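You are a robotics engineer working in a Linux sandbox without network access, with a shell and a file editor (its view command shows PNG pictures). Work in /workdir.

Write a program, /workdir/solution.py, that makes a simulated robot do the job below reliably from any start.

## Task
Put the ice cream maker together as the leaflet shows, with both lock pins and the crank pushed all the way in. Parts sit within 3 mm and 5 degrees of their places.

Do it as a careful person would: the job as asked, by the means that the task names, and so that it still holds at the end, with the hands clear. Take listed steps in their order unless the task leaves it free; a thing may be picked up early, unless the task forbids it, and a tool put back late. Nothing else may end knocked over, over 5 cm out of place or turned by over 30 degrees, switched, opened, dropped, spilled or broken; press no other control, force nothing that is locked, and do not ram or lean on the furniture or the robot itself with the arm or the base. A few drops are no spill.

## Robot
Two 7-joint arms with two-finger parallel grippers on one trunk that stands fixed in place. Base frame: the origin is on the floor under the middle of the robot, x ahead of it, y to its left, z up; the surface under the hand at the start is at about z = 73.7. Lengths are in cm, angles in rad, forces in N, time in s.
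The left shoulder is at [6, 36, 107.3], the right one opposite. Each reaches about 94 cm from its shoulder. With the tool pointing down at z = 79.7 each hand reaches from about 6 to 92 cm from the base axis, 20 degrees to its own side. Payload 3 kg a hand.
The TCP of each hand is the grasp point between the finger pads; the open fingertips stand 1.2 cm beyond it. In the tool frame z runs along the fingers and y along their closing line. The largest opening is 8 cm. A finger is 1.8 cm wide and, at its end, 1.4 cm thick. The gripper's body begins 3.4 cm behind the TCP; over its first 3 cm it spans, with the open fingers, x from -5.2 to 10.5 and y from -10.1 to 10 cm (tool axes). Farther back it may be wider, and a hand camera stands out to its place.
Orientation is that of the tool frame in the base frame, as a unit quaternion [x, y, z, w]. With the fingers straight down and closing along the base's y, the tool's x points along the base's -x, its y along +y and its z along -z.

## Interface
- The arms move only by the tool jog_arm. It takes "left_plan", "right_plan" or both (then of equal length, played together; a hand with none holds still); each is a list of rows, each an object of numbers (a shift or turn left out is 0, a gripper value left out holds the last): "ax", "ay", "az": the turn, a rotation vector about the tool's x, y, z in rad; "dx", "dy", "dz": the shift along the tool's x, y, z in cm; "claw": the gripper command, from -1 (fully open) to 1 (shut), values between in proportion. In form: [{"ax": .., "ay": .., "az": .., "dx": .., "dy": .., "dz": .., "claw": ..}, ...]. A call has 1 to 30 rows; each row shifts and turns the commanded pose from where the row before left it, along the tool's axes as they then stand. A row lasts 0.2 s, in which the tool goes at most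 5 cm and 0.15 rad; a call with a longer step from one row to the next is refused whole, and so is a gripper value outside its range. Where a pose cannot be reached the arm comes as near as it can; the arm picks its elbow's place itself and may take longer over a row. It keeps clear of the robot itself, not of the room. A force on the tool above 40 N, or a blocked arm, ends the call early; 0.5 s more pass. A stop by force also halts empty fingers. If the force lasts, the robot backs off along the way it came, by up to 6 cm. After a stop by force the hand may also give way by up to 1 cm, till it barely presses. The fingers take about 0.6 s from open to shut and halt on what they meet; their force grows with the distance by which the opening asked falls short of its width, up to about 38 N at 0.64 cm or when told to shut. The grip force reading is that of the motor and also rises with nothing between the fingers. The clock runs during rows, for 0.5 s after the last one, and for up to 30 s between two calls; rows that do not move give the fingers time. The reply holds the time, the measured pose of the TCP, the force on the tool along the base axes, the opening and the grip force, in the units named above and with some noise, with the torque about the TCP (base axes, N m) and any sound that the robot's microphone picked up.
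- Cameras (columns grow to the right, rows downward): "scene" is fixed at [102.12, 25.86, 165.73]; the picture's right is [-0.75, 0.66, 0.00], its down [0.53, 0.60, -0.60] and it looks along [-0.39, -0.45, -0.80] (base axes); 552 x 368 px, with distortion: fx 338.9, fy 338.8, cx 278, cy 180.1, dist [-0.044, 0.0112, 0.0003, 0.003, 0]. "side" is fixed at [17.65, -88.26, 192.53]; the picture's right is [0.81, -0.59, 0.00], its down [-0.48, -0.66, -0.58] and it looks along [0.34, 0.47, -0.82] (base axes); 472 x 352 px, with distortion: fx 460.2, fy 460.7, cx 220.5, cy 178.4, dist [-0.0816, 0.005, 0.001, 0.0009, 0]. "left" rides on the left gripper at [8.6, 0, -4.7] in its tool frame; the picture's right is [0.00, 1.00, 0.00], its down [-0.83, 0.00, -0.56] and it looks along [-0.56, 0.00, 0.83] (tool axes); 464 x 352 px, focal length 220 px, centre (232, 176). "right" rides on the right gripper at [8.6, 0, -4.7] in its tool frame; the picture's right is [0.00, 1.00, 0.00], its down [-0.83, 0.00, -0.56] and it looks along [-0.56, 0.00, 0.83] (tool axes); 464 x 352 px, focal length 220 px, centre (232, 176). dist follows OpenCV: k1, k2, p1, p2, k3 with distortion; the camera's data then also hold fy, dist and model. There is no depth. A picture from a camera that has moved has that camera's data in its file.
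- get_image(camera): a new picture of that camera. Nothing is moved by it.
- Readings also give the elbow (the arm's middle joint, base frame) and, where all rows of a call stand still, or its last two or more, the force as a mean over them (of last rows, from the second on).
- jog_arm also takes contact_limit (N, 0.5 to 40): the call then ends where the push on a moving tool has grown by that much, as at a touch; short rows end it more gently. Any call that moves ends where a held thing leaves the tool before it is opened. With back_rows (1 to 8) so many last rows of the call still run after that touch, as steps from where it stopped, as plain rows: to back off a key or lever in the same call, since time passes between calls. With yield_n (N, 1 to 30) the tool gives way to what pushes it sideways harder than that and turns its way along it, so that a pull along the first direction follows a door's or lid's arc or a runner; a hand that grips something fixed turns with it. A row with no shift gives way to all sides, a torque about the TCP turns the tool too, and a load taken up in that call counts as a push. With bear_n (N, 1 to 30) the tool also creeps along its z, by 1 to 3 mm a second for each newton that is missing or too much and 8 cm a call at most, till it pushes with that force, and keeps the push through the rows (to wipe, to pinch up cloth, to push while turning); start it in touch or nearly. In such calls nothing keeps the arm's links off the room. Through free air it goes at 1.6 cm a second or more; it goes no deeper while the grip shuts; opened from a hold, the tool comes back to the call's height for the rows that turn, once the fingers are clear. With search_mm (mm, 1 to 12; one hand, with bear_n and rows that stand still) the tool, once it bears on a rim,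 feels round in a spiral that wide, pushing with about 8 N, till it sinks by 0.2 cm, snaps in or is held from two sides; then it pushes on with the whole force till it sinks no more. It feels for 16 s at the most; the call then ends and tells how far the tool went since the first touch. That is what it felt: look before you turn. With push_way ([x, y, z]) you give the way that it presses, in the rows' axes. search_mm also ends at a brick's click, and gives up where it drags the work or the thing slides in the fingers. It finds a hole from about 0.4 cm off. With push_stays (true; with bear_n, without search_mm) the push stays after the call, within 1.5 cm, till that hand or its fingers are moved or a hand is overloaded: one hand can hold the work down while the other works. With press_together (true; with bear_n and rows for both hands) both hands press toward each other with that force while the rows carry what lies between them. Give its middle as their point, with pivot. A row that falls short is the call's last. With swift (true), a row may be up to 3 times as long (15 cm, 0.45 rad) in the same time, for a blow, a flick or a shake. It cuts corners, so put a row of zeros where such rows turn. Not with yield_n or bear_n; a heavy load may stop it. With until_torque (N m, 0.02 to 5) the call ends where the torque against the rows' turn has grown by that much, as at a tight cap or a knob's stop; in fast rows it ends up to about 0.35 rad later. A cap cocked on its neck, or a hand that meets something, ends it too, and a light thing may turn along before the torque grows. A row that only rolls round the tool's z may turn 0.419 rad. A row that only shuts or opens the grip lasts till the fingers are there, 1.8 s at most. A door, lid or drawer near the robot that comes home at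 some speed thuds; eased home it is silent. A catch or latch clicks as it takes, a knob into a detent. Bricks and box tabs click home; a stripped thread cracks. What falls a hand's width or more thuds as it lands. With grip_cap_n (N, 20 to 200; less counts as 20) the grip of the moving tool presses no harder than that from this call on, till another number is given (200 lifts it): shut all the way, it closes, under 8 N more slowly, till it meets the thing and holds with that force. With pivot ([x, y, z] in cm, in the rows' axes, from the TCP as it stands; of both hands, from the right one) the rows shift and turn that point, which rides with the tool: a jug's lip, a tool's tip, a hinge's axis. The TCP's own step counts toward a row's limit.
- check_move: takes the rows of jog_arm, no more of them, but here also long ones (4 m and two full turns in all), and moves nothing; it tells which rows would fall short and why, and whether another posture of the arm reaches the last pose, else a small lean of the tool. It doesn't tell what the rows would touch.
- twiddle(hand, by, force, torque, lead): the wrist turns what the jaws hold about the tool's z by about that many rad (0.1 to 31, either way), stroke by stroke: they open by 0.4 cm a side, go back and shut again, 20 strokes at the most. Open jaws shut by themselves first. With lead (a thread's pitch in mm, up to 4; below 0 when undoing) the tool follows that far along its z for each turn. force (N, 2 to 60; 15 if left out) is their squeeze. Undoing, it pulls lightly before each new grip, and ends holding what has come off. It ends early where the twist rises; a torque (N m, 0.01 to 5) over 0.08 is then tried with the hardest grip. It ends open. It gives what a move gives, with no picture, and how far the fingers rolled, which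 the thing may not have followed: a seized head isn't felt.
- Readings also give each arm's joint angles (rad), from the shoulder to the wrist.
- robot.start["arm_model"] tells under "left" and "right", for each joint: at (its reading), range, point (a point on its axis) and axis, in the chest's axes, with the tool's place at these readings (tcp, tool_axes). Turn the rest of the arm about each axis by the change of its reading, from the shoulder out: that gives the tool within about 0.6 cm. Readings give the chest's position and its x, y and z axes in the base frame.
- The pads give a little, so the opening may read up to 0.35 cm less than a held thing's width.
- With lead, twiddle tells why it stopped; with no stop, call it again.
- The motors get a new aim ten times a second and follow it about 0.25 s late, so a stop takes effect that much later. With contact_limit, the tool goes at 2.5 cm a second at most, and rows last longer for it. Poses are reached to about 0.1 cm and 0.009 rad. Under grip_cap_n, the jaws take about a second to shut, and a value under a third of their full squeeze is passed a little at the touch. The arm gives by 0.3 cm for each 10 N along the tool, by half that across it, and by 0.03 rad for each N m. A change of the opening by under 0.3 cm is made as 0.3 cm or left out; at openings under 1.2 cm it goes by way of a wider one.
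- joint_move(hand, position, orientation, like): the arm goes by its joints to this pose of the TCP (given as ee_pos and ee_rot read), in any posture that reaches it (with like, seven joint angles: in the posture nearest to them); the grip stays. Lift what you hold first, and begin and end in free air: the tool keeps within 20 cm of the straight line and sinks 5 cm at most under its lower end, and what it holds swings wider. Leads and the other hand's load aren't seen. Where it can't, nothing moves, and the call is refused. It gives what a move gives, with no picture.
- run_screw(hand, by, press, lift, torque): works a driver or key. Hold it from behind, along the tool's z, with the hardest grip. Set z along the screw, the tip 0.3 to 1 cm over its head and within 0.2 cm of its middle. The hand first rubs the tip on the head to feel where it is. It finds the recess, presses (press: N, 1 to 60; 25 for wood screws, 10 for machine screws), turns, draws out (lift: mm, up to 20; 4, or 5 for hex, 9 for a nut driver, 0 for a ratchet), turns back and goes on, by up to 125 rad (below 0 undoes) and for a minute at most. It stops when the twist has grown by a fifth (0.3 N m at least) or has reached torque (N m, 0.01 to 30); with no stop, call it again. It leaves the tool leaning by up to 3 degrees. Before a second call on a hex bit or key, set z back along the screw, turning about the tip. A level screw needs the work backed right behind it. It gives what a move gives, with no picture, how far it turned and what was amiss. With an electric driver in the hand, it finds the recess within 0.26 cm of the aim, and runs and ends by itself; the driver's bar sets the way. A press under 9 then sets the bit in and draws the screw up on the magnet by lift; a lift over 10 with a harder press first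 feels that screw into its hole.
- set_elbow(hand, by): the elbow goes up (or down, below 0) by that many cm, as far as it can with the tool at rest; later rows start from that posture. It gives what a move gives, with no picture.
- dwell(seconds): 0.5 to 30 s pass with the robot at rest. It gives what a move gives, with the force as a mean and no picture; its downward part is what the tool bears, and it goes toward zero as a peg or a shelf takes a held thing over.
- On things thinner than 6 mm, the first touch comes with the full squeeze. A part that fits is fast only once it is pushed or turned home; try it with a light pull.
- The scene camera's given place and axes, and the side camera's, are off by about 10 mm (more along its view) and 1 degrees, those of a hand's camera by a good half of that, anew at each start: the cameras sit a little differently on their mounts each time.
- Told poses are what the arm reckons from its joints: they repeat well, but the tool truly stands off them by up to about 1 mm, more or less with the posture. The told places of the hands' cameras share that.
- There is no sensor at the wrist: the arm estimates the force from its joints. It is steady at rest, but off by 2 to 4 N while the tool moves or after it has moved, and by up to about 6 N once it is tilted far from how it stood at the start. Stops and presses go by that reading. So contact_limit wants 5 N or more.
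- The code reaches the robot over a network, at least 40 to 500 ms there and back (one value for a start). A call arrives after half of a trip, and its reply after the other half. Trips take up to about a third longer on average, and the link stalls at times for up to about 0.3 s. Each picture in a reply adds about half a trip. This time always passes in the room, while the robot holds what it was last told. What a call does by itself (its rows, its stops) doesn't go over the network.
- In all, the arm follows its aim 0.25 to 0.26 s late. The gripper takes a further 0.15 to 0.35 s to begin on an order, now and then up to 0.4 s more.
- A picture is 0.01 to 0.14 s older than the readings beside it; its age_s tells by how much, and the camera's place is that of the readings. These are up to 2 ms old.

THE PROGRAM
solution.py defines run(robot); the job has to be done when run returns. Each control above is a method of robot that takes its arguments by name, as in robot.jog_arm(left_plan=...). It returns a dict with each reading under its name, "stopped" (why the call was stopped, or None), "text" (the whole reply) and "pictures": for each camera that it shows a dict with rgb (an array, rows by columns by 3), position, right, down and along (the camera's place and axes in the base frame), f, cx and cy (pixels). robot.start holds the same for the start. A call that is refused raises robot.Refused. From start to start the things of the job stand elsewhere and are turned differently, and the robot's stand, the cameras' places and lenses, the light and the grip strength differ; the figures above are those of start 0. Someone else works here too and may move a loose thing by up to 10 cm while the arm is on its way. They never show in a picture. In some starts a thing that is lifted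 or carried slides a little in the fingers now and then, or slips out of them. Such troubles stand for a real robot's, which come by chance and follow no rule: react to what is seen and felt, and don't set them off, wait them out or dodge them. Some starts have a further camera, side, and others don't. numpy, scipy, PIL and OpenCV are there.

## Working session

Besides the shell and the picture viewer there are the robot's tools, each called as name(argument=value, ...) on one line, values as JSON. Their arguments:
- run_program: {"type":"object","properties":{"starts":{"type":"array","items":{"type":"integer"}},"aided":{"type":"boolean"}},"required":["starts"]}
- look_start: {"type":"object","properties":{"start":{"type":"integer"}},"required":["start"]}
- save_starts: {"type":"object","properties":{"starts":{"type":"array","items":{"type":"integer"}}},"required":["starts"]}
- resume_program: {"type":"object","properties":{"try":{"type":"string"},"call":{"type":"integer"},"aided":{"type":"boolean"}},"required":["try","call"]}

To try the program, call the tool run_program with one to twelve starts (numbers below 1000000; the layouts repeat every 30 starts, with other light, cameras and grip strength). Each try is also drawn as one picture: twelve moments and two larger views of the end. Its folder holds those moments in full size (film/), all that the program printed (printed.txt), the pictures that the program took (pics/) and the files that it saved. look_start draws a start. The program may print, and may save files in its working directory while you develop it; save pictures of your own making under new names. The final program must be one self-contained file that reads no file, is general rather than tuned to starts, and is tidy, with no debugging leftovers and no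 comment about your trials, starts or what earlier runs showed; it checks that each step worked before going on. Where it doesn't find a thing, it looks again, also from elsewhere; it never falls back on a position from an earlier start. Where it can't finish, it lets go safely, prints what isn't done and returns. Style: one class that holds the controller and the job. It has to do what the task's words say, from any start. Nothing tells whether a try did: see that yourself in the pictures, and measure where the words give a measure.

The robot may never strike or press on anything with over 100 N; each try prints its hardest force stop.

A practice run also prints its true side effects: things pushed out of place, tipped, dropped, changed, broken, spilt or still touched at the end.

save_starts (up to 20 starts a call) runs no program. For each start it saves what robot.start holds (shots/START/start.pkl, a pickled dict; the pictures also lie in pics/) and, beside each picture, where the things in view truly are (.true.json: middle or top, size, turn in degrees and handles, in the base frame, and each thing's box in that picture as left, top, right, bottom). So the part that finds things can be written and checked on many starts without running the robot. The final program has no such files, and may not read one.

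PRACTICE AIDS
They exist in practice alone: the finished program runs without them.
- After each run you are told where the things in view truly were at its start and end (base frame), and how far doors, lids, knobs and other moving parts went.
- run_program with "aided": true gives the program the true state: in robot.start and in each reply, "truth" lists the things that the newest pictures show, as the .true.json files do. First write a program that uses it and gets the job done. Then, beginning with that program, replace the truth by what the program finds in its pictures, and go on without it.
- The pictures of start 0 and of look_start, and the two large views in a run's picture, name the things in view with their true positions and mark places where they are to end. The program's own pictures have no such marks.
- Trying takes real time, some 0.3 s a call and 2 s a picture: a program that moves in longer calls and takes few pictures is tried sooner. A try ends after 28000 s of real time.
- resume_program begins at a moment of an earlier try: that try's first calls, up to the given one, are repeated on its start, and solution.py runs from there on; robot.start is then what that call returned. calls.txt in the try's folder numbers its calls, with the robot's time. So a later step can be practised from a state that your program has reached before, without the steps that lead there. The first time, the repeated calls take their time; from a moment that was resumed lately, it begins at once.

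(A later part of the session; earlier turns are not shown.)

```bash
cd /workdir && cat src/1_geometry.py src/2_shapes.py
```

```text
"""Puts the hand-cranked ice cream maker together with two arms and their hand cameras.

Lengths are in cm, angles in degrees unless they are rotation vectors, and poses are 4 x 4 matrices.
"""
from itertools import combinations, product
from types import SimpleNamespace

import cv2
import numpy as np
from numpy.linalg import inv, norm
from scipy.cluster.hierarchy import fclusterdata
from scipy.ndimage import gaussian_filter1d, maximum_filter
from scipy.optimize import least_squares
from scipy.spatial import ConvexHull, cKDTree
from scipy.spatial.transform import Rotation


# ---------------------------------------------------------------- poses

def shift(x=0.0, y=0.0, z=0.0):
    pose = np.eye(4)
    pose[:3, 3] = x, y, z
    return pose


def turn(vector):
    pose = np.eye(4)
    pose[:3, :3] = cv2.Rodrigues(np.array(vector, float))[0]
    return pose


def rx(angle):
    return turn([np.radians(angle), 0, 0])


def ry(angle):
    return turn([0, np.radians(angle), 0])


def rz(angle):
    return turn([0, 0, np.radians(angle)])


def rotvec(pose):
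    return Rotation.from_matrix(pose[:3, :3]).as_rotvec()


def transform(pose, points):
    return np.asarray(points) @ pose[:3, :3].T + pose[:3, 3]


def unit(vectors):
    return vectors / np.maximum(norm(vectors, axis=-1, keepdims=True), 1e-9)


def wrap(angle):
    return (angle + 180) % 360 - 180


def heading(vector):
    return np.degrees(np.arctan2(vector[1], vector[0]))


def between(a, b):
    return np.degrees(np.arctan2(norm(np.cross(a, b)), np.dot(a, b)))


def ramp(value, zero, one):
    return np.clip((value - zero) / (one - zero), 0, 1)


SAME = np.eye(4)
DOWN = ry(180)
UP = np.array([0.0, 0.0, 1.0])


# ---------------------------------------------------------------- shapes of the things

PLAIN, GREEN, RED, PALE, BRASS, STEEL, FOREIGN = range(7)


def solid(outline, profile, colour, pose=SAME):
    """A body made of an outline, scaled and lifted by each (scale, z) of a closed profile."""
    rings = [[(x * scale, y * scale, z) for x, y in outline] for scale, z in profile]
    return transform(pose, rings), colour


def arc(radius, angles):
    return [(radius * np.cos(a), radius * np.sin(a)) for a in np.radians(angles)]


def lathe(profile, colour, pose=SAME, sides=24):
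    return solid(arc(1 + (np.pi / sides) ** 2 / 6, np.arange(sides) * 360 / sides), profile, colour, pose)


def rod(radius, start, end, colour, pose=SAME, bevels=(0.0, 0.0)):
    profile = [(0, start), (radius - bevels[0], start), (radius, start + bevels[0]),
               (radius, end - bevels[1]), (radius - bevels[1], end), (0, end)]
    return lathe(list(dict.fromkeys(profile)), colour, pose, 16)


def prism(outline, start, end, colour, pose=SAME):
    middle = np.mean(outline, axis=0)
    return solid(outline - middle, [(0, start), (1, start), (1, end), (0, end)], colour, pose @ shift(*middle))


def box(xs, ys, zs, colour, pose=SAME):
    return prism([(xs[0], ys[0]), (xs[1], ys[0]), (xs[1], ys[1]), (xs[0], ys[1])], *zs, colour, pose)


def shape_of(solids, spacing, grain=0.0):
    """Triangles of the solids, and marks along every edge that may show as a crease or an outline.

    grain is the size of the details that the solids leave out.
    """
    triangles, colours, marks = [], [], []
    for a, colour in solids:
        b, d = np.roll(a, -1, 1), np.roll(a, -1, 0)
        c = np.roll(b, -1, 0)
        faces = np.stack([np.stack([a, b, c], 2), np.stack([a, c, d], 2)]).reshape(-1, 3, 3)
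        faces = faces[norm(np.cross(faces[:, 1] - faces[:, 0], faces[:, 2] - faces[:, 0]), axis=1) > 1e-6]
        triangles.extend(faces)
        colours.extend([colour] * len(faces))
        normal = unit(np.cross(c - a, d - b))
        for end, other in ((b, np.roll(normal, 1, 0)), (d, np.roll(normal, 1, 1))):
            for p, q, one, two in zip(*(array.reshape(-1, 3) for array in (a, end, normal, other))):
                length = norm(q - p)
                if length > 0.01 and norm(np.cross(one, two)) > 0.02:
                    count = int(np.ceil(length / spacing))
                    marks.extend([*(p + (q - p) * (k + 0.5) / count), *(q - p) / length, *one, *two, length / count]
                                 for k in range(count))
    marks, triangles = np.array(marks), np.array(triangles)
    normals = marks[:, 6:12].reshape(-1, 2, 3)
    middle = (triangles.min((0, 1)) + triangles.max((0, 1))) / 2
    return SimpleNamespace(
        triangles=triangles, colours=np.array(colours), points=marks[:, :3], tangents=marks[:, 3:6],
        normals=normals, lengths=marks[:, 12], crease=normals.prod(1).sum(1) < 0.8, middle=middle,
        radius=norm(triangles - middle, axis=2).max(), grain=grain,
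        cloud=marks[np.unique(np.round(marks[:, :3] / 0.6), axis=0, return_index=True)[1], :3])


def tub_solids():
    """Origin under the middle, the label and the pin holes toward -y, the crank's side toward +x."""
    solids = [lathe([(0, 0), (6.8, 0), (7.78, 12.5), (7.15, 12.9), (6.2, 1.2), (0, 1.2)], PLAIN, sides=36),
              lathe([(7.3, 9.5), (7.6, 9.5), (7.66, 10.3), (7.3, 10.3)], PLAIN, sides=36)]
    for end in (1, -1):
        solids.append(rod(0.48, 1.5, 1.74, GREEN, shift(8.1 * end, 0, 14.0) @ rx(90)))
        solids += [box(sorted(np.multiply(xs, end)), ys, zs, GREEN) for xs, ys, zs in (
            ((6.92, 9.3), (0.77, 2.03), (12.8, 15.16)), ((6.92, 9.3), (-1.73, -0.77), (12.8, 15.16)),
            ((9.4, 9.78), (-1.73, 2.03), (12.8, 15.16)), ((7.65, 9.78), (-1.73, 2.03), (12.55, 12.8)),
            ((7.72, 8.05), (-0.95, 0.95), (9.6, 12.5)))]
    return solids


def dasher_solids():
    """Origin at the foot; the slots of the paddles are drawn as plain patches."""
    solids = [rod(0.41, 0, 14.2, STEEL, bevels=(0.22, 0.22))]
    for side in map(rz, (0, 90, 180, 270)):
        solids.append(prism([(0, 2.3), (2.9, 2.3), (3.5, 2.9), (3.5, 9.2), (0, 9.2)], -0.15, 0.15, PALE, side @ rx(90)))
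        solids += [box((1.1, 2.7), (-0.16, 0.16), (z - 0.52, z + 0.52), PLAIN, side) for z in (3.85, 5.75, 7.65)]
    return solids


def frame_solids():
    """Origin between the feet, the tube toward +x."""
    return [box((-9.3, 9.3), (-0.7, 0.7), (2.4, 3.38), GREEN),
            box((6.9, 9.3), (-0.7, 0.7), (0, 2.4), GREEN), box((-9.3, -6.9), (-0.7, 0.7), (0, 2.4), GREEN),
            lathe([(0, 2.4), (2.08, 2.4), (2.08, 5.1), (1.9, 5.4), (1.3, 5.7), (0, 5.8)], GREEN),
            lathe([(0.7, 0), (1, 0), (1, 8.25), (0.7, 8.25)], GREEN, shift(z=4.4) @ ry(90))]


def crank_solids():
    """Origin where the shaft, which points toward -x, meets the arm, which hangs toward -z."""
    section = [(0.12, -0.75), (0.52, -0.75), (0.64, -0.6), (0.64, 0.6), (0.52, 0.75), (0.12, 0.75), (0, 0.6), (0, -0.6)]
    return [rod(0.5, -8.95, 0.3, STEEL, ry(90), (0.2, 0)), prism(section, -8.22, 0.72, GREEN),
            rod(1.0, 0.75, 6.1, RED, shift(z=-7.5) @ ry(90), (0.28, 0.32))]


SHAPES = {
    "tray": shape_of([solid([(13.25, 15), (-13.25, 15), (-13.25, -15), (13.25, -15)],
                            [(0, 0), (1, 0), (1, 1.45), (0.96, 1.45), (0.96, 0.6), (0, 0.6)], PLAIN)], 0.8),
    "tub": shape_of(tub_solids(), 0.3),
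    "framed tub": shape_of(tub_solids() + [(rings + 12.8 * UP, colour) for rings, colour in frame_solids()], 0.35),
    "can": shape_of([lathe([(0, 0), (3.97, 0), (4, 10.8), (3.7, 10.8), (3.7, 0.4), (0, 0.4)], PALE, sides=36)], 0.4),
    "dasher": shape_of(dasher_solids(), 0.4),
    "cover": shape_of([lathe([(0.47, 0), (4.44, 0), (4.44, 1.02), (4.28, 1.2), (1.2, 1.2), (1.2, 2.5), (0.47, 2.5)],
                             PALE, sides=36)], 0.3),
    "gear": shape_of([lathe([(0.47, 0), (1.9, 0), (1.9, 1.2), (0.6, 1.2), (0.47, 1.05)], BRASS, sides=36)], 0.25, 0.2),
    "frame": shape_of(frame_solids(), 0.35),
    "pin": shape_of([rod(0.8, -1.6, 0, RED, rx(-90), (0.19, 0)), rod(0.3, -0.3, 3.2, STEEL, rx(-90), (0, 0.22))], 0.15),
    "crank": shape_of(crank_solids(), 0.3),
}
PADS = shape_of([box((-0.87, 0.87), (4, 4.85), (-0.57, 0.99), PLAIN, rz(side)) for side in (0, 180)], 0.15)
FINGER = shape_of([box((-0.95, 0.95), (0, 1.5), (-0.65, 1.1), PLAIN),
                   prism([(0.8, -0.5), (1.8, -3.4), (3.3, -3.4), (1.7, -0.5)], -1.1, 1.1, PLAIN, ry(90) @ rz(90))], 1.0)
```

```bash
cd /workdir && cat src/3_vision.py
```

```text
# ---------------------------------------------------------------- seeing

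MOUNT = shift(8.6, 0, -4.7) @ ry(-34.28) @ rz(90)
# By colour: how far its edges are where they seem, and how surely it shows (metal mirrors the room).
EDGE_WEIGHT = np.array([0.3, 1, 1, 1, 1, 0.3, 0])
TINT_WEIGHT = np.array([0, 0.9, 0.9, 0.35, 0.3, 0, 0])


def smoothed(rgb):
    return cv2.GaussianBlur(rgb.astype(np.float32), (0, 0), 0.6)


def make_view(picture, opening, correction=SAME):
    """A hand camera's picture with its pose, the tool's pose and the fingers that stand in it."""
    told = shift(*picture["position"])
    told[:3, :3] = Rotation.from_matrix(np.array([picture[k] for k in ("right", "down", "along")]).T).as_matrix()
    tool = told @ inv(MOUNT)
    rgb = np.ascontiguousarray(picture["rgb"], np.uint8)
    return SimpleNamespace(
        rgb=rgb, smooth=smoothed(rgb), told=told, tool=tool,
        pose=told @ correction, f=picture["f"], centre=np.array([picture["cx"], picture["cy"]]) - 0.5,
        blind=np.concatenate([transform(tool @ rz(a) @ shift(y=opening / 2), FINGER.triangles) for a in (0, 180)]))


def shrunk(view, factor):
    if factor <= 1:
        return view
    rgb = cv2.resize(view.rgb, None, fx=1 / factor, fy=1 / factor, interpolation=cv2.INTER_AREA)
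    return SimpleNamespace(**dict(vars(view), rgb=rgb, smooth=smoothed(rgb), f=view.f / factor,
                                  centre=(view.centre + 0.5) / factor - 0.5))


def project(view, points):
    local = transform(inv(view.pose), points)
    return local[..., :2] / np.maximum(local[..., 2:], 0.01) * view.f + view.centre


def in_picture(view, pixels, margin=3):
    return ((pixels > margin) & (pixels < np.array(view.rgb.shape[1::-1]) - 1 - margin)).all(-1)


def sample(image, pixels, mode=cv2.INTER_LINEAR):
    return cv2.remap(image, pixels.astype(np.float32), None, mode, borderMode=cv2.BORDER_REPLICATE)


def open_mask(view):
    """1 where the picture shows the room rather than the fingers."""
    mask = np.ones(view.rgb.shape[:2], np.uint8)
    for corners in project(view, view.blind):
        cv2.fillConvexPoly(mask, np.round(corners).astype(np.int32), 0)
    return cv2.erode(mask, np.ones((7, 7), np.uint8), borderValue=0)


def tints(rgb):
    """How much each pixel looks like each of the colours, from 0 to 1."""
    r, g, b = np.moveaxis(rgb, -1, 0)
    green = ramp((g - r) / (g + r + 20), -0.01, 0.1)
    red = ramp((r - 2 * g + b) / (r + 30), 0.14, 0.3)
    pale = ramp((r - b) / (r + b + 10), 0.26, 0.12) * ramp(g, 25, 60) * (1 - green)
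    brass = ramp((g - b) / (g + b + 20), 0.2, 0.36) * (1 - green) * (1 - red)
    return np.stack([0 * r, green, red, pale, brass, pale, 0 * r], -1)


def first_hits(triangles, points):
    """For rays from the origin to points: the point's distance over that of the first triangle met, and which."""
    a, b, c = np.moveaxis(triangles, 1, 0)
    volume = (a * np.cross(b, c)).sum(1)
    front = np.flatnonzero(volume < -1e-7)
    shares = [points.astype(np.float32) @ (np.cross(p[front], q[front]) / volume[front, None]).astype(np.float32).T
              for p, q in ((b, c), (c, a), (a, b))]
    nearness = sum(shares) * (np.minimum.reduce(shares) > -1e-5)
    return nearness.max(1), front[nearness.argmax(1)]


def visible_marks(shape, pose, eye, blind):
    """The marks that an eye sees of a shape, with the colours on their two sides and their weights."""
    points = transform(pose, shape.points) - eye
    facing = np.einsum("nkj,nj->nk", shape.normals @ pose[:3, :3].T, points) < 0
    outline = facing[:, 0] != facing[:, 1]
    kept = np.flatnonzero(outline | (shape.crease & facing[:, 0]))
    triangles = np.concatenate([transform(pose, shape.triangles), blind]) - eye
    colours = np.concatenate([shape.colours, np.full(len(blind), FOREIGN)])
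    distance = norm(points, axis=1)
    kept = kept[(first_hits(triangles, points[kept])[0] - 1) * distance[kept] < 0.05]
    tangents = shape.tangents[kept] @ pose[:3, :3].T
    across = np.cross(unit(points[kept]), tangents)
    sides = []
    for sign in (-1, 1):
        nearness, which = first_hits(triangles, points[kept] + sign * unit(across) * distance[kept, None] / 220)
        sides.append(np.where(nearness > 0, colours[which], PLAIN))
    weights = shape.lengths[kept] * norm(across, axis=1) * EDGE_WEIGHT[np.array(sides)].max(0)
    weights *= np.where(sides[0] != sides[1], 1, np.where(outline[kept], 0.7, 0.4))
    return points[kept] + eye, tangents, np.transpose(sides), weights


def measure_edges(shape, pose, view, blind, offsets):
    """For each mark seen: its place, its pixels per cm of motion, its weight and the edge strength across it."""
    points, tangents, sides, weights = visible_marks(shape, pose, view.pose[:3, 3], np.concatenate([view.blind, *blind]))
    seen = in_picture(view, project(view, points)) & (weights > 0)
    if not seen.any():
        return None
    points, tangents, sides, weights = points[seen], tangents[seen], sides[seen], weights[seen]
    pixels = project(view, points)
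    along = unit(project(view, points + 0.01 * tangents) - pixels)
    across = along[:, ::-1] * [-1, 1]
    gains = np.stack([((project(view, points + step) - pixels) * across).sum(1) * 100 for step in np.eye(3) / 100], 1)
    line = pixels[:, None] + offsets[:, None] * across[:, None]

    def band(aside, ahead):
        return sample(view.smooth, line + (aside * across + ahead * along)[:, None], cv2.INTER_CUBIC).clip(0)

    a, b, c, d = band(-0.7, -0.9), band(-0.7, 0.9), band(0.7, -0.9), band(0.7, 0.9)
    step, slant = norm(c + d - a - b, axis=2) / 2.8, norm(b + d - a - c, axis=2) / 3.6
    trust = step ** 2 / (step ** 2 + (3 * slant) ** 2 + (2.5 + 0.015 * norm(a + d, axis=2)) ** 2)
    before, after = tints(band(-1.5, 0)), tints(band(1.5, 0))
    rows = np.arange(len(points))
    for colour, inside, outside in ((sides[:, 0], before, after), (sides[:, 1], after, before)):
        bounded = (sides[:, 0] != sides[:, 1]) & (sides.max(1) != FOREIGN)
        likeness = ramp(inside[rows, :, colour] - 0.6 * outside[rows, :, colour] * bounded[:, None], 0, 0.6)
        trust *= 1 - TINT_WEIGHT[colour, None] * (1 - likeness)
    return points, gains, weights * np.minimum(norm(gains, axis=1), 12), step, trust


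def fit(shape, pose, views, axes, spread, blind=(), reach=8):
    """Moves a shape till its edges lie on those in the views.

    spread tells how far it may be off along and (in degrees) about the given axes, reach how many pixels.
    Gives the pose and the share of its edges that the views confirm.
    """
    views = [shrunk(view, shape.grain * view.f / norm((view.pose - pose)[:3, 3])) for view in views]
    spread = np.r_[spread[:3], np.radians(spread[3:])] + 1e-6
    local, x, share = inv(axes) @ pose, np.zeros(6), 0.0
    dice = np.random.default_rng(0)
    for width in (reach, (reach + 3) / 2, 3, 2.5):
        offsets = np.arange(-width, width + 0.1, 0.5)
        found = [edges for edges in (measure_edges(shape, pose, view, blind, offsets) for view in views) if edges]
        if not found:
            return pose, 0.0
        points, gains, weights, step, trust = map(np.concatenate, zip(*found))
        gains = gains @ axes[:3, :3]
        slope = np.c_[gains, np.cross(transform(inv(axes), points) - x[:3], gains)] * spread
        left, mid, right = step[:, :-2], step[:, 1:-1], step[:, 2:]
        peaks = trust[:, 1:-1] * ((mid > left) & (mid >= right))
        places = offsets[1:-1] + 0.25 * ((right - left) / np.maximum(2 * mid - left - right, 1e-6)).clip(-1, 1)
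        prior, change = x / spread, np.zeros(6)
        if width > 3:
            table = np.pad(gaussian_filter1d(peaks, 1.8, axis=1, mode="constant"), ((0, 0), (1, 1))) * 4.5
            stiffness = slope.T @ (slope * weights[:, None]) / weights.sum()
            for pixels in (width / 2, width / 3, width / 5, 0.7):
                trials = dice.multivariate_normal(change, inv(np.eye(6) + 2 * stiffness / pixels ** 2), 250)
                trials[0] = change
                cells = np.round((slope @ trials.T + width) * 2).astype(int).clip(0, len(offsets) - 1)
                merit = weights @ np.take_along_axis(table, cells, 1) / weights.sum()
                change = trials[np.argmax(merit - 0.004 * ((prior + trials) ** 2).sum(1))]
        for blur in (1.0, 1.0, 0.8, 0.8, 0.6, 0.6, 0.5, 0.5, 0.5):
            misses = places - (slope @ change)[:, None]
            belief = peaks * np.exp(-0.5 * (misses / blur) ** 2)
            belief *= (weights / (belief.sum(1) + 0.25))[:, None]
            change = np.linalg.solve(slope.T @ (slope * belief.sum(1)[:, None]) + 6 * np.eye(6),
                                     slope.T @ (belief * places).sum(1) - 6 * prior)
        share = weights @ (peaks * np.exp(-0.5 * misses ** 2)).max(1) / (weights.sum() + 10)
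        x += change * spread
        pose = axes @ shift(*x[:3]) @ turn(x[3:]) @ local
    return pose, share


def plan_layer(views, masks, grid, height):
    """The views laid on a level grid at a height: mean edge strength in eight directions, then mean tints."""
    total, count = 0, np.float32(0.5)
    directions = np.float32(arc(1, np.arange(8) * 45))
    for view, mask in zip(views, masks):
        pixels = project(view, grid + height * UP)
        seen = sample(mask, pixels).astype(np.float32)[..., None]
        image = sample(view.smooth, pixels)
        dx, dy = (cv2.Sobel(np.log(image + 30), -1, *order) / 8 for order in ((0, 1), (1, 0)))
        edge = np.stack([(dx * dx - dy * dy).sum(2), 2 * (dx * dy).sum(2)], 2)
        edge /= norm(edge, axis=2, keepdims=True) + 0.06 ** 2
        total += seen * np.concatenate([cv2.GaussianBlur(edge, (0, 0), 0.6) @ directions.T, tints(image)], 2)
        count = count + seen
    return np.ascontiguousarray(np.moveaxis(total / count, 2, 0))


def search(shape, rest, period, views, low, high, count):
    """Likely poses of a shape that lies as in the pose rest, turned any way, between two corners of the table."""
    cell = max(0.25, shape.radius / 40)
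    rest = shift(*-transform(rest, shape.middle)[:2]) @ rest
    points, tangents, sides, weights = visible_marks(shape, rest, rest[2, 3] * UP + [0.01, 0.02, 80], np.zeros((0, 3, 3)))
    chosen = np.searchsorted(np.cumsum(weights) / weights.sum(), (np.arange(120) + 0.5) / 120)
    border = int(shape.radius / cell) + 4
    xs, ys = (np.arange(a - border * cell, b + border * cell, cell) for a, b in zip(low, high))
    grid = np.stack([*np.meshgrid(xs, ys, indexing="ij"), np.zeros((len(xs), len(ys)))], 2)
    masks = [open_mask(view) for view in views]
    heights = np.round(points[:, 2] * 2) / 2
    layers = {height: plan_layer(views, masks, grid, height) for height in set(heights[chosen])}

    def window(layer, point):
        i, j = np.round(point[:2] / cell).astype(int) + border
        return layer[i:i + len(xs) - 2 * border, j:j + len(ys) - 2 * border]

    yaws = np.arange(0, period or 1, min(12, np.degrees(1.5 * cell / shape.radius)))
    scores = np.zeros((len(yaws), len(xs) - 2 * border, len(ys) - 2 * border), np.float32)
    for score, yaw in zip(scores, yaws):
        spots, normals = transform(rz(yaw), points[chosen]), transform(rz(yaw - 90), unit(tangents[chosen] * [1, 1, 0]))
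        for spot, normal, (before, after), height in zip(spots, normals, sides[chosen], heights[chosen]):
            score += window(layers[height][round(heading(normal) / 22.5) % 8], spot)
            for colour, other, aside in ((before, after, -0.3 * normal), (after, before, 0.3 * normal)):
                if colour != PLAIN:
                    score += 0.5 * window(layers[height][8 + colour], spot + aside)
                    if other != colour:
                        score -= 0.3 * window(layers[height][8 + colour], spot - 2 * aside)
    best = scores.max(0)
    tops = sorted(zip(*np.nonzero(best == maximum_filter(best, 7))), key=lambda top: -best[top])[:count]
    return [shift(xs[i + border], ys[j + border]) @ rz(yaws[scores[:, i, j].argmax()]) @ rest for i, j in tops]


def match_features(views):
    """Rows of two views' numbers and the directions, each in its camera, of a spot that both show."""
    sift, found, rows = cv2.SIFT_create(contrastThreshold=0.01, enable_precise_upscale=True), [], []
    for view in views:
        mask = cv2.erode(open_mask(view), np.ones((31, 31), np.uint8))
        keys, codes = sift.detectAndCompute(cv2.cvtColor(view.rgb, cv2.COLOR_RGB2GRAY), mask)
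        small = np.array([key.size < 8 for key in keys])
        rays = np.array([[*(key.pt - view.centre) / view.f, 1] for key in keys])
        found.append((rays[small], np.sqrt(codes / codes.sum(1, keepdims=True))[small]))
    for i, j in combinations(range(len(views)), 2):
        rows += [[i, j, *found[i][0][best.queryIdx], *found[j][0][best.trainIdx]]
                 for best, second in cv2.BFMatcher().knnMatch(found[i][1], found[j][1], k=2)
                 if best.distance < 0.7 * second.distance]
    return np.array(rows)


def find_tcp(views, correction):
    """Where the camera has the point midway between the wide open pads."""
    mount = MOUNT @ correction
    views = [SimpleNamespace(**dict(vars(view), pose=mount, blind=view.blind[:0])) for view in views]
    fits = [fit(PADS, shift(z=z), views, SAME, (0.3, 0.3, 0.3, 0, 0, 0)) for z in np.arange(-1.2, 1.3, 0.6)]
    return transform(inv(mount), max(fits, key=lambda result: result[1])[0][:3, 3])


def calibrate(views):
    """How the camera truly sits against its told pose, and the spots of the room that showed this."""
    told, matches = np.array([view.told for view in views]), match_features(views)

    def rays(correction, rows):
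        one, two = (told @ correction)[rows[:, :2].astype(int).T]
        return (one[:, :3, 3], two[:, :3, 3] - one[:, :3, 3],
                unit(np.einsum("nij,nj->ni", one[:, :3, :3], rows[:, 2:5])),
                unit(np.einsum("nij,nj->ni", two[:, :3, :3], rows[:, 5:8])))

    def misses(correction, rows):
        _, base, a, b = rays(correction, rows)
        across_a, across_b = np.cross(base, a), np.cross(base, b)
        return views[0].f * (a * across_b).sum(1) / np.hypot(norm(across_a, axis=1), norm(across_b, axis=1))

    def solve(model, x):
        for gate, scale in ((20, 3), (5, 1), (2, 0.5)):
            rows = matches[abs(misses(model(x), matches)) < gate]
            x = least_squares(lambda y: misses(model(y), rows), x, loss="cauchy", f_scale=scale, x_scale="jac").x
        return model(x)

    tcp = find_tcp(views, solve(lambda x: shift(*x[:3]) @ turn(x[3:]), np.zeros(6)))
    correction = solve(lambda x: shift(*inv(MOUNT)[:3, 3]) @ turn(x) @ shift(*-tcp), np.zeros(3))
    origin, base, a, b = rays(correction, matches[abs(misses(correction, matches)) < 0.6])
    across = np.cross(a, b)
    depth = (np.cross(base, b) * across).sum(1) / (across ** 2).sum(1)
    return correction, (origin + a * depth[:, None])[(norm(across, axis=1) > 0.15) & (depth > 10)]
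```

```bash
cd /workdir && cat src/4_parts.py && sed -n 1,330p src/5_job.py
```

```text
# ---------------------------------------------------------------- the hand, and how each part is taken and fitted

SIDE = {"left": 1, "right": -1}
OTHER = {"left": "right", "right": "left"}
TRAY = {"left": "tray 1", "right": "tray 2"}
# The hand behind the fingers, as boxes in the tool frame: body, plug, camera, its strut, wrist.
HAND_BOXES = np.array([[(-2.3, 2.3), (-10.2, 10.2), (-11, -3.4)], [(-5.2, 0), (-1.6, 1.6), (-7.8, -4.3)],
                       [(7, 10.5), (-1.7, 1.7), (-8, -4.4)], [(0, 8), (-1.2, 1.2), (-10, -6.5)],
                       [(-5, 5), (-10, 5), (-24, -11)]])
HAND_CORNERS = np.array([corner for sides in HAND_BOXES for corner in product(*sides)])
HAND_CLOUD = np.array([point for sides in HAND_BOXES
                       for point in product(*(np.linspace(a, b, int((b - a) / 2) + 2) for a, b in sides))])
FINGER_BOX = np.array([[(-0.95, 0.95), (0, 1.45), (-3.4, 1.2)]])
FINGER_FLARE = 0.58
FREE_HEIGHT = 21.5


def box_distance(boxes, points):
    outside = np.maximum(boxes[:, None, :, 0] - points, points - boxes[:, None, :, 1])
    return norm(outside.clip(0), axis=2).min(initial=99)


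def pointing(yaw=0, pitch=0):
    """The tool down with its camera looking along yaw, then swung by pitch to point that way too."""
    return rz(yaw) @ ry(-pitch) @ DOWN


def tip_drop(pitch):
    """How far the lowest edge of pitched fingertips lies under the TCP."""
    return 1.2 * np.cos(np.radians(pitch)) + 0.9 * abs(np.sin(np.radians(pitch)))


def looking(point, yaw, slant, distance, roll=0):
    """The tool pose from which the hand's camera looks at a point."""
    return shift(*point) @ rz(yaw) @ ry(180 - slant) @ rz(90 + roll) @ shift(z=-distance) @ inv(MOUNT)


def touching(point, yaw, pitches, swings=(0,)):
    """Tool poses whose shut fingertips meet an upright face at a point, coming along yaw."""
    return [shift(*point) @ rz(yaw) @ rx(swing) @ pointing(0, pitch) @ shift(0.9, 0, -1.2) @ rz(flip)
            for pitch, swing, flip in product(pitches, swings, (0, 180))]


def grips(poses, width, opening, cost=0.0, guesses=()):
    """Tool poses in a part's frame, each also with the hand turned round; guesses are ways it may then settle."""
    return [SimpleNamespace(pose=pose @ rz(flip), width=width, opening=opening, cost=cost, guesses=list(guesses))
            for pose, flip in product(poses, HALVES)]


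def reaching_grips(short, leans, opening):
    """Grips on the dome of a frame that stands far off and broadside; it tips into them as the fingers shut."""
    return grips([rz(side) @ shift(0, -short, 4.1) @ rx(lean) @ pointing(spin)
                  for side, lean, spin in product(HALVES, leans, (0, -22, 22))], 4.4, opening, 6,
                 [shift(z=4.1) @ rx(tip) @ shift(z=-4.1) for tip in range(-32, 33, 4)])


# A grip that costs this much only serves to fetch a part, which is then taken anew.
FETCH = 25
ROUND = range(0, 360, 30)
HALVES = (0, 180)
PITCHES = (0, -10, 10, -20, 20, -30, 30, -40, 40)
GRIPS = {
    "tub": grips([rz(a) @ shift(0, 7.25, z) @ DOWN for a, z in product(range(0, 360, 15), (11.6, 12.9))
                  if abs(a % 180 - 90) > 25], 1.0, 3.2),
    "framed tub": grips([shift(z=17) @ DOWN], 4.1, 7),
    "can": grips([rz(a) @ shift(0, 3.85, 10.1) @ pointing(0, p) for a, p in product(ROUND, PITCHES)], 0.38, 2)
    + grips([rz(a) @ shift(0, 3.85, 10.4) @ pointing(0, p) for a, p in product(HALVES, (-62, -50, 50, 62))], 0.38, 2, FETCH),
    "dasher": grips([shift(z=13) @ pointing(a, p) for a, p in product((0, 45, 90, 135), PITCHES)], 0.8, 4)
    + grips([shift(z=1.1) @ pointing(a, p) for a, p in product((45, 135, 225, 315), (90, 105, 120))], 0.8, 3, FETCH),
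    "cover": grips([shift(z=1.42 + tip_drop(p)) @ pointing(a, p) for a, p in product(ROUND[:6], PITCHES)], 2.3, 5),
    "gear": grips([shift(z=0.2 + tip_drop(p)) @ pointing(a, p) for a, p in product(ROUND[:6], PITCHES)], 4.0, 6.5),
    "frame": grips([shift(z=4.2) @ pointing(a, p) for a, p in product((0, -25, 25), PITCHES)], 4.1, 7)
    + reaching_grips(0.5, (22, 28), 6.6) + reaching_grips(1.4, (28, 32, 34), 8)
    + grips([rz(a) @ shift(x, 0, z) @ rx(90) @ pointing(0, p)
             for (a, x, z), p in product(((0, -8.1, 1.7), (180, 8.1, 1.7)), PITCHES[:7])], 3.38, 5.5, FETCH),
    "pin": grips([shift(0, -1.5, tip_drop(p) - 0.72) @ pointing(90, p) for p in (0, 10, 15, 20, 25, 30, 40)], 1.5, 3.2)
    + grips([shift(0, y, tip_drop(p) - 0.6) @ pointing(90, p) for y, p in product((-1.4, -0.8, -0.2), PITCHES)], 1.5, 2.4, FETCH)
    + grips([shift(0, 0.8, tip_drop(p) - 0.6) @ pointing(0, p) for p in PITCHES], 4.7, 6, FETCH + 2),
    "crank": grips([rx(90 * side) @ shift(0.32, -1.75 * side, tip_drop(p) - 0.85) @ pointing(90, p)
                    for side, p in product((1, -1), PITCHES)], 0.72, 2.2),
}
# How a thing may lie on a level top, as it should first, and by what turn about the upright it looks the same (0: by any).
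RESTS = {
    "tray": [(SAME, 180)],
    "tub": [(SAME, 180)],
    "can": [(SAME, 0), (shift(z=4) @ ry(90), 360)],
    "dasher": [(SAME, 90), (shift(z=2.58) @ ry(90) @ rz(45), 360)],
    "cover": [(SAME, 0)],
    "gear": [(SAME, 0)],
    "frame": [(SAME, 360), *((shift(z=2.08) @ ry(7) @ rx(side), 360) for side in (90, -90))],
    "pin": [(shift(z=0.8), 360)],
    "crank": [(shift(z=1) @ rx(side), 360) for side in (-90, 90)],
}


def step(hand, seat, turns, way, run, braces=None, presses=None):
    """A step of the leaflet: the seat in the tub's frame, the turns that the part may have there, the way
    it goes in, the length over which it is guided, and where the other hand holds the tub against it."""
    return SimpleNamespace(hand=hand, seat=seat, turns=turns, way=np.array(way, float), run=run, braces=braces, presses=presses)


STEPS = {
    "can": step("left", shift(z=1.2), ROUND, -UP, 11.7),
    "dasher": step("left", shift(z=1.6), (0, 90, 180, 270), -UP, 10.4),
    "cover": step("left", shift(z=11.2), ROUND, -UP, 4.6),
    "gear": step("left", shift(z=13.7), ROUND, -UP, 2.1),
    "frame": step("right", shift(z=12.8), (0,), -UP, 2.4),
    "pin 1": step("right", shift(8.07, -1.75, 14.0), range(0, 360, 15), (0, 1, 0), 3.2,
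                  touching((8.1, 2.1, 14.4), -90, (35, 45, 55), (0, 8, 15)), touching((0, -1.6, 0), 90, (35, 45))),
    "pin 2": step("right", shift(-8.07, -1.75, 14.0), range(0, 360, 15), (0, 1, 0), 3.2,
                  touching((-8.1, 2.1, 14.4), -90, (35, 45, 55), (0, 15, 30)), touching((0, -1.6, 0), 90, (35, 45))),
    "crank": step("right", shift(10.9, 0, 17.2), (60, 75, 90, 270, 285, 300), (-1, 0, 0), 6.3,
                  touching((-9.85, 0, 14.5), 0, (25, 40), (-20, 0, 20)), touching((0.64, 0, 0), 180, (30,), (-20, 0, 20))),
}
# Tool poses, about the crank's handle, whose parted fingers lead it round.
FORKS = [shift(x=5.2, z=0.3) @ rx(swing) @ pointing(180, pitch) for pitch, swing in product((20, 30), (-25, 0, 25))]


def kind_of(name):
    return name.split()[0]


class Assembler:
    """Drives the two arms and does the leaflet's steps. A RuntimeError tells of a mishap to recover from."""

    def __init__(self, robot):
        self.robot = robot
        self.readings = robot.start
        self.shoulders = {hand: np.add(robot.start["chest position"], robot.start["arm_model"][hand]["point"][0])
                          for hand in SIDE}
        self.corrections = {hand: SAME for hand in SIDE}
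        self.table = 74.0
        self.poses = {}
        self.clutter = np.zeros((0, 3))
        self.racks = np.zeros((0, 3))
        self.held = None
        self.done = []

    # ------------------------------------------------------------ moving

    def tool(self, hand):
        pose = shift(*self.readings[f"{hand}_ee_pos"])
        pose[:3, :3] = Rotation.from_quat(self.readings[f"{hand}_ee_rot"]).as_matrix()
        return pose

    def opening(self, hand):
        return self.readings[f"{hand}_grip_width"]

    def force(self, hand):
        return np.array(self.readings[f"{hand}_wrist_force"])

    def posture(self, hand, tools):
        """The tool's lean as a rotation vector, its yaw, its roll from the middle of its range, and the wrist."""
        axis, place = tools[..., :3, 2], tools[..., :3, 3]
        lean = unit(np.cross(axis, UP)) * np.arctan2(norm(axis[..., :2], axis=-1), -axis[..., 2])[..., None]
        middle = heading(np.moveaxis(place - self.shoulders[hand], -1, 0)) - 45 * SIDE[hand]
        roll = wrap(heading([tools[..., 1, 1] - tools[..., 0, 0], -tools[..., 1, 0] - tools[..., 0, 1]]) - middle)
        flange = place - 20.7 * axis
        wrist = flange + 8.8 * unit(np.cross(np.cross(axis, self.shoulders[hand] - flange), axis))
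        return lean, middle + roll, roll, wrist

    def line(self, hand, start, end, shares):
        """Poses on the straight way between two, rolling the way round that the wrist can go."""
        (lean, lean_end), (yaw, yaw_end), *_ = self.posture(hand, np.array([start, end]))
        return [shift(*(start + k * (end - start))[:3, 3]) @ turn(lean + k * (lean_end - lean))
                @ pointing(yaw + k * (yaw_end - yaw)) for k in shares]

    def rows(self, hand, path):
        steps = [inv(a) @ b for a, b in zip([self.tool(hand), *path], path)]
        return [dict(zip(("dx", "dy", "dz", "ax", "ay", "az"), map(float, [*s[:3, 3], *rotvec(s)]))) for s in steps]

    def play(self, hand, rows, **options):
        """Runs rows; tells whether a touch that was asked for ended them."""
        for first in range(0, len(rows), 30):
            self.readings = self.robot.jog_arm(**{f"{hand}_plan": rows[first:first + 30]}, **options)
            if self.held and self.opening(self.held.hand) < self.held.width / 2:
                raise RuntimeError(f"the {self.held.name} slipped out of the fingers")
            if self.readings["stopped"]:
                if "contact_limit" in options:
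                    return True
                raise RuntimeError(f"the {hand} arm was stopped: {self.readings['stopped']}")
        return False

    def move(self, hand, *targets, pace=4.5):
        """Goes through the targets in eased straight legs, at most pace cm a row."""
        path, start = [], self.tool(hand)
        for end in targets:
            lean, yaw, *_ = self.posture(hand, np.array([start, end]))
            swing = norm(lean[1] - lean[0]) + np.radians(abs(yaw[1] - yaw[0]))
            count = int(1.5 * max(norm((end - start)[:3, 3]) / pace, swing / 0.14)) + 1
            shares = np.arange(1, count + 1) / count
            path += self.line(hand, start, end, shares ** 2 * (3 - 2 * shares))
            start = end
        self.play(hand, self.rows(hand, path))
        if norm((self.tool(hand) - start)[:3, 3]) > 1.5:
            raise RuntimeError(f"the {hand} arm did not get where it should")

    def settle(self, hand, target):
        """Goes to a pose nearby and takes out the error of place that the joints' play leaves."""
        self.move(hand, target, pace=1)
        for _ in range(2):
            error = (target - self.tool(hand))[:3, 3]
            if norm(error) > 0.07:
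                self.play(hand, self.rows(hand, [shift(*error) @ self.tool(hand)]))

    def feel(self, hand, way, limit, pace=0.3):
        """Goes straight by the vector way till the push has grown by limit; tells whether it has."""
        count = int(norm(way) / pace) + 1
        path = [shift(*way * k / count) @ self.tool(hand) for k in range(1, count + 1)]
        return self.play(hand, self.rows(hand, path), contact_limit=limit)

    def feel_round(self, hand, way, force):
        """Bears along the direction way and circles till the held part finds its hole."""
        self.readings = self.robot.jog_arm(**{f"{hand}_plan": [{"dz": 0.0}] * 10}, bear_n=force, search_mm=5,
                                           push_way=(way @ self.tool(hand)[:3, :3]).tolist())

    def raised(self, hand, tool):
        """The pose, lifted till the hand and its load pass over all the parts."""
        points = [HAND_CORNERS, [1.5 * UP]]
        if self.held and self.held.hand == hand:
            points.append(transform(self.held.pose, SHAPES[kind_of(self.held.name)].cloud))
        lowest = transform(tool, np.concatenate(points))[:, 2].min()
        return shift(z=max(0, self.table + FREE_HEIGHT - lowest)) @ tool

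    def travel(self, hand, target):
        """Goes up, over and down to a pose; beside the other hand the tool does not turn."""
        way, end = [self.raised(hand, self.tool(hand))], self.raised(hand, target)
        leaving, nearing = (norm((pose - self.tool(OTHER[hand]))[:2, 3]) < 22 for pose in (way[0], end))
        if leaving:
            way.append(shift(y=22 * SIDE[hand]) @ way[0])
        if nearing:
            way.append(shift(*(way[-1] - end)[:2, 3]) @ end)
        self.move(hand, *way, end, target, pace=3.5 if self.held else 4.8)

    def park(self, hand):
        """Takes a hand out of the other's way; a load stays over the table."""
        rest = shift(38, 42 * SIDE[hand], self.table + 38) @ DOWN
        if self.held and self.held.hand == hand:
            reach = (self.middle(TRAY[hand]) - self.shoulders[hand])[:2] + [0, 5 * SIDE[hand]]
            spot = self.shoulders[hand][:2] + unit(reach) * min(norm(reach), 68)
            rest = self.raised(hand, shift(*spot) @ pointing(self.posture(hand, self.tool(hand))[1]))
        if norm((self.tool(hand) - rest)[:3, 3]) > 3:
            self.travel(hand, rest)

    def set_fingers(self, hand, opening):
        self.play(hand, [{"claw": float(np.clip(1 - opening / 4, -1, 1))}])

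    # ------------------------------------------------------------ choosing poses

    def cloud(self, name, pose=None):
        return transform(self.poses[name] if pose is None else pose, SHAPES[kind_of(name)].cloud)

    def obstacles(self, *left_out):
        return np.concatenate([self.clutter] + [self.cloud(name) for name in self.poses if name not in left_out])

    def strain(self, hand, tools):
        """What each pose costs the arm in stretch, roll and lean; infinite beyond its reach."""
        lean, _, roll, wrist = self.posture(hand, np.array(tools))
        stretch = norm(wrist - self.shoulders[hand], axis=-1)
        cost = ((stretch - 63).clip(0) / 4) ** 3 + (roll / 115) ** 4 + (norm(lean, axis=-1) / 0.55) ** 2
        return np.where((stretch < 71.75) & (abs(roll) < 152), cost, np.inf)

    def crowding(self, hand, tool, opening, others, own=np.zeros((0, 3))):
        """What a pose costs for want of room; infinite where hand or forearm would touch. The fingers may touch own."""
        everything = np.concatenate([others, own])
        everything = everything[norm(everything - tool[:3, 3], axis=1) < 45]
        wrist = self.posture(hand, tool)[3]
        along = unit(self.shoulders[hand] - wrist)
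        forearm = norm(everything - wrist - ((everything - wrist) @ along).clip(0)[:, None] * along, axis=1)
        near = transform(inv(tool), others[norm(others - tool[:3, 3], axis=1) < 10])
        near[:, 1] = abs(near[:, 1]) - opening / 2 - FINGER_FLARE * (-0.3 - near[:, 2]).clip(0)
        room = min(box_distance(HAND_BOXES, transform(inv(tool), everything)) - 0.3, box_distance(FINGER_BOX, near) - 0.05,
                   transform(tool, HAND_CORNERS)[:, 2].min() - self.table - 1.2, forearm.min(initial=99) - 7)
        return 0.6 / (room + 0.25) if room > 0 else np.inf

    def rate(self, hand, tools, *room):
        return np.array([cost + self.crowding(hand, tool, *room) if cost < np.inf else cost
                         for tool, cost in zip(tools, self.strain(hand, tools))])

    def reachable(self, hand, *targets):
        """Asks the arm whether it can travel to the first target and go on through the others."""
        start, end = self.raised(hand, self.tool(hand)), self.raised(hand, targets[0])
        rows = self.rows(hand, self.line(hand, start, end, np.linspace(0.1, 1, 8)) + list(targets))
        return "fall short" not in self.robot.check_move(**{f"{hand}_plan": rows})["text"]

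    def cheapest(self, hand, tools, costs):
        """The number of the cheapest pose that the arm says it reaches, or None."""
        return next((i for i in np.argsort(costs)[:10] if costs[i] < np.inf and self.reachable(hand, tools[i])), None)

    def brace_costs(self, name, tool):
        """What each way to back the tub costs while the hand that pushes stands at tool."""
        job = STEPS[name]
        others = np.concatenate([self.obstacles("tub", name), transform(tool, HAND_CLOUD)])
        return self.rate(OTHER[job.hand], self.poses["tub"] @ job.braces, 0, others, self.cloud("tub"))

    def seatings(self, name, hand, in_hand, width):
        """The poses that the part may take in the tub, the tool's pose for each, and its cost."""
        job, tub, others = STEPS[name], self.poses["tub"], self.obstacles(name)
        seats = [job.seat @ turn(job.way * np.radians(angle)) for angle in job.turns]
        tools = tub @ seats @ inv(in_hand)
        costs = np.concatenate([self.rate(hand, [tool], width + 0.8, others, self.cloud(name, tub @ seat))
                                for seat, tool in zip(seats, tools)])
        if job.braces:
            costs += [self.brace_costs(name, tool).min() if cost < np.inf and hand == job.hand else np.inf
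                      for tool, cost in zip(tools, costs)]
        return seats, tools, costs

    def seat_costs(self, name, hand):
        """What each grip costs at the seat; where it does not serve there, what a fetch costs."""
        return np.array([min(FETCH, grip.cost + self.seatings(name, hand, inv(grip.pose), grip.width)[2].min())
                         if grip.cost < FETCH else grip.cost for grip in GRIPS[kind_of(name)]])

    def grip_costs(self, name, hand, pose, more=np.zeros((0, 3))):
        """What each grip costs on a part at a pose."""
        others, own = np.concatenate([self.obstacles(name), more]), self.cloud(name, pose)
        return np.concatenate([self.rate(hand, [pose @ grip.pose], grip.opening, others, own) for grip in GRIPS[kind_of(name)]])

    def choose_grip(self, name, hand):
        choices, pose = GRIPS[kind_of(name)], self.poses[name]
        costs = self.grip_costs(name, hand, pose) + self.seat_costs(name, hand)
        best = self.cheapest(hand, [pose @ grip.pose for grip in choices], costs)
        return None if best is None else choices[best]

    def free_places(self, name):
        """Poses in which a part can lie on a tray or between the trays, clear of everything."""
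        taken = cKDTree(np.concatenate([self.obstacles(name), self.racks])[:, :2])
        trays = np.concatenate([self.cloud(tray) for tray in TRAY.values()])[:, :2]
        dice = np.random.default_rng(0)
        spots = dice.uniform(trays.min(0), trays.max(0), (2000, 2))
        for spot, (rest, _) in product(spots[self.inside(spots, *TRAY.values()) > 6], RESTS[kind_of(name)]):
            on_tray = any(abs(transform(inv(self.poses[tray]), [*spot, self.table])).max() < 15 for tray in TRAY.values())
            pose = shift(*spot, self.table + 0.6 * on_tray) @ rz(dice.uniform(0, 360)) @ rest
            if taken.query(self.cloud(name, pose)[::5, :2])[0].min() > 3:
                yield pose

    # ------------------------------------------------------------ looking

    def picture(self, hand):
        return make_view(self.robot.get_image(camera=hand)["pictures"][hand], self.opening(hand), self.corrections[hand])

    def middle(self, name):
        return transform(self.poses[name], SHAPES[kind_of(name)].middle)

    def screens(self, *left_out):
        """The triangles of the parts that stand about and may hide others."""
        return [transform(pose, SHAPES[kind_of(name)].triangles) for name, pose in self.poses.items()
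                if name not in (*left_out, *TRAY.values(), self.held and self.held.name)]

    def look_at(self, hand, point, distance=26):
        """Two pictures of a point from the left and the right of the arm's line to it."""
        self.park(OTHER[hand])
        views, bearing = [], heading(point - self.shoulders[hand])
        for aside in (-25, 25):
            tools = [self.raised(hand, looking(point, bearing + aside, slant, distance * farther))
                     for slant, farther in ((25, 1), (35, 1), (42, 1.15), (48, 1.4), (55, 1.8))]
            self.travel(hand, tools[np.argmin(self.strain(hand, tools) + np.arange(5))])
            views.append(self.picture(hand))
        return views

    def refit(self, name, views, spread, starts=None, needed=0.24):
        """Fits a thing from its last pose or from given ones, and keeps the result if the views confirm it."""
        shape, screens = SHAPES[kind_of(name)], self.screens(name)
        if name == "tub":
            spread = (*spread[:3], 0, 0, spread[5])
            if "frame" in self.done:
                shape, screens = SHAPES["framed tub"], self.screens("tub", "frame")
        fits = [fit(shape, start, views, shift(*transform(start, shape.middle)), spread, screens, 7 if len(views) < 3 else 5)
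                for start in ([self.poses[name]] if starts is None else starts)]
        pose, share = max(fits, key=lambda result: result[1], default=(None, 0))
        if share > needed:
            self.place(name, pose)
        return share > needed

    def place(self, name, pose):
        """Notes a thing's pose; the tub stands level, and what sits in it goes with it."""
        if name == "tub":
            pose = shift(*transform(pose, 12 * UP) - 12 * UP) @ rz(heading(pose[:, 0]))
            for part in self.riders():
                self.poses[part] = pose @ inv(self.poses["tub"]) @ self.poses[part]
        self.poses[name] = pose

    def riders(self):
        return [name for name in STEPS if name in self.poses and self.seat_error(name)[1] < 1.5]

    def seek(self, name, views, low=(35, -80), high=(105, 80)):
        """Searches a patch of the table for a thing; one that was seen before may have fallen over or into its seat."""
        kind = kind_of(name)
        floor = self.table + (0 if kind in ("tub", "tray") else 0.45)
        rivals = [other for other in self.poses if other != name and (kind_of(other) == "tray") == (kind == "tray")]
        taken = cKDTree(np.concatenate([np.zeros((1, 3)), *map(self.cloud, rivals)]))
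        starts = [pose for rest, period in RESTS[kind][:None if name in self.poses else 1]
                  for pose in search(SHAPES[kind], shift(z=floor) @ rest, period, views, low, high, 6)
                  if np.mean(taken.query(self.cloud(name, pose))[0] < 0.8) < 0.4
                  and not ("tub" in rivals and norm((pose - self.poses["tub"])[:2, 3]) < 7.5)]
        if name in STEPS and name in self.poses:
            starts += [self.poses["tub"] @ STEPS[name].seat @ rz(a) for a in range(0, 90 if name == "dasher" else 1, 15)]
        return self.refit(name, views, (0.5, 0.5, 0.5, 4, 4, 5), starts, 0.3)

    def face_label(self, views, before):
        """Turns the tub's pose end for end if its pale label, or else its pose before, speaks for that."""
        tub = self.poses["tub"]
        evidence = 3 * tub[:3, 0] @ before[:3, 0]
        for view, side in product(views, (1, -1)):
            spots = np.array([(x, y * side, z) for x, y in arc(7.4, range(-110, -69, 5)) for z in (5, 5.8, 6.6, 7.4)])
            facing = (unit(transform(inv(tub), view.pose[:3, 3]) - spots) * unit(spots * [1, 1, 0])).sum(1)
            pixels = project(view, transform(tub, spots))[None]
            red, _, blue = sample(view.smooth, pixels)[0].T
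            paleness = ramp(blue / (red + 5), 0.4, 0.7) - 0.5
            evidence += side * (sample(open_mask(view), pixels)[0] * ramp(facing, 0.2, 0.5) * paleness).sum()
        if evidence < 0:
            self.place("tub", tub @ rz(180))

    def locate(self, name, hand):
        """Looks for a thing where it was, then around there, then all over the table."""
        before, spread = self.poses[name], (0.5, 0.5, 0.25, 3, 3, 4)
        views = self.look_at(hand, self.middle(name), 30 if name == "tub" else 25)
        if self.refit(name, views, spread, needed=0.3):
            return
        if not self.seek(name, views, self.middle(name)[:2] - 15, self.middle(name)[:2] + 15):
            for eye, place in (("left", "tray 1"), ("left", "tub"), ("right", "tub"), ("right", "tray 2")):
                views += self.look_at(eye, self.middle(place), 42)
            if not self.seek(name, views):
                raise RuntimeError(f"the {name} is nowhere to be seen")
        if name == "tub":
            self.face_label(views, before)
        if not self.refit(name, self.look_at(hand, self.middle(name)), spread):
            raise RuntimeError(f"a closer look does not confirm the {name}")

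    def survey(self):
        """Calibrates both hand cameras on a round of views, and finds the table and all things in them."""
        views, spots = [], []
        for hand, side in SIDE.items():
            self.park(OTHER[hand])
            own = []
            for x, y, yaw, slant, distance, roll in ((66, 48, 15, 25, 46, 0), (70, 26, 50, 40, 48, -10),
                                                     (68, 24, -10, 10, 41, 0), (68, 14, -45, 17, 43, 65),
                                                     (72, 14, -75, 42, 50, 10), (74, 14, -15, 52, 47, -15),
                                                     (74, 2, -20, 36, 48, 15)):
                self.travel(hand, looking((x, y * side, self.table), yaw * side, slant, distance, roll * side))
                own.append(self.picture(hand))
            self.corrections[hand], seen = calibrate(own)
            for view in own:
                view.pose = view.told @ self.corrections[hand]
            views += own
            spots.extend(seen)
        spots, levels = np.array(spots), self.table + np.arange(-5, 5, 0.05)
        votes = sum(np.exp(-((spots[:, 2:] - levels - floor) / 0.2) ** 2).sum(0) for floor in (0, 0.6))
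        self.table = levels[votes.argmax()]
        for name in ("tub", "tray 1", "tray 2", "can", "dasher", "cover", "gear", "frame", "crank", "pin 1", "pin 2"):
            if not self.seek(name, views):
```

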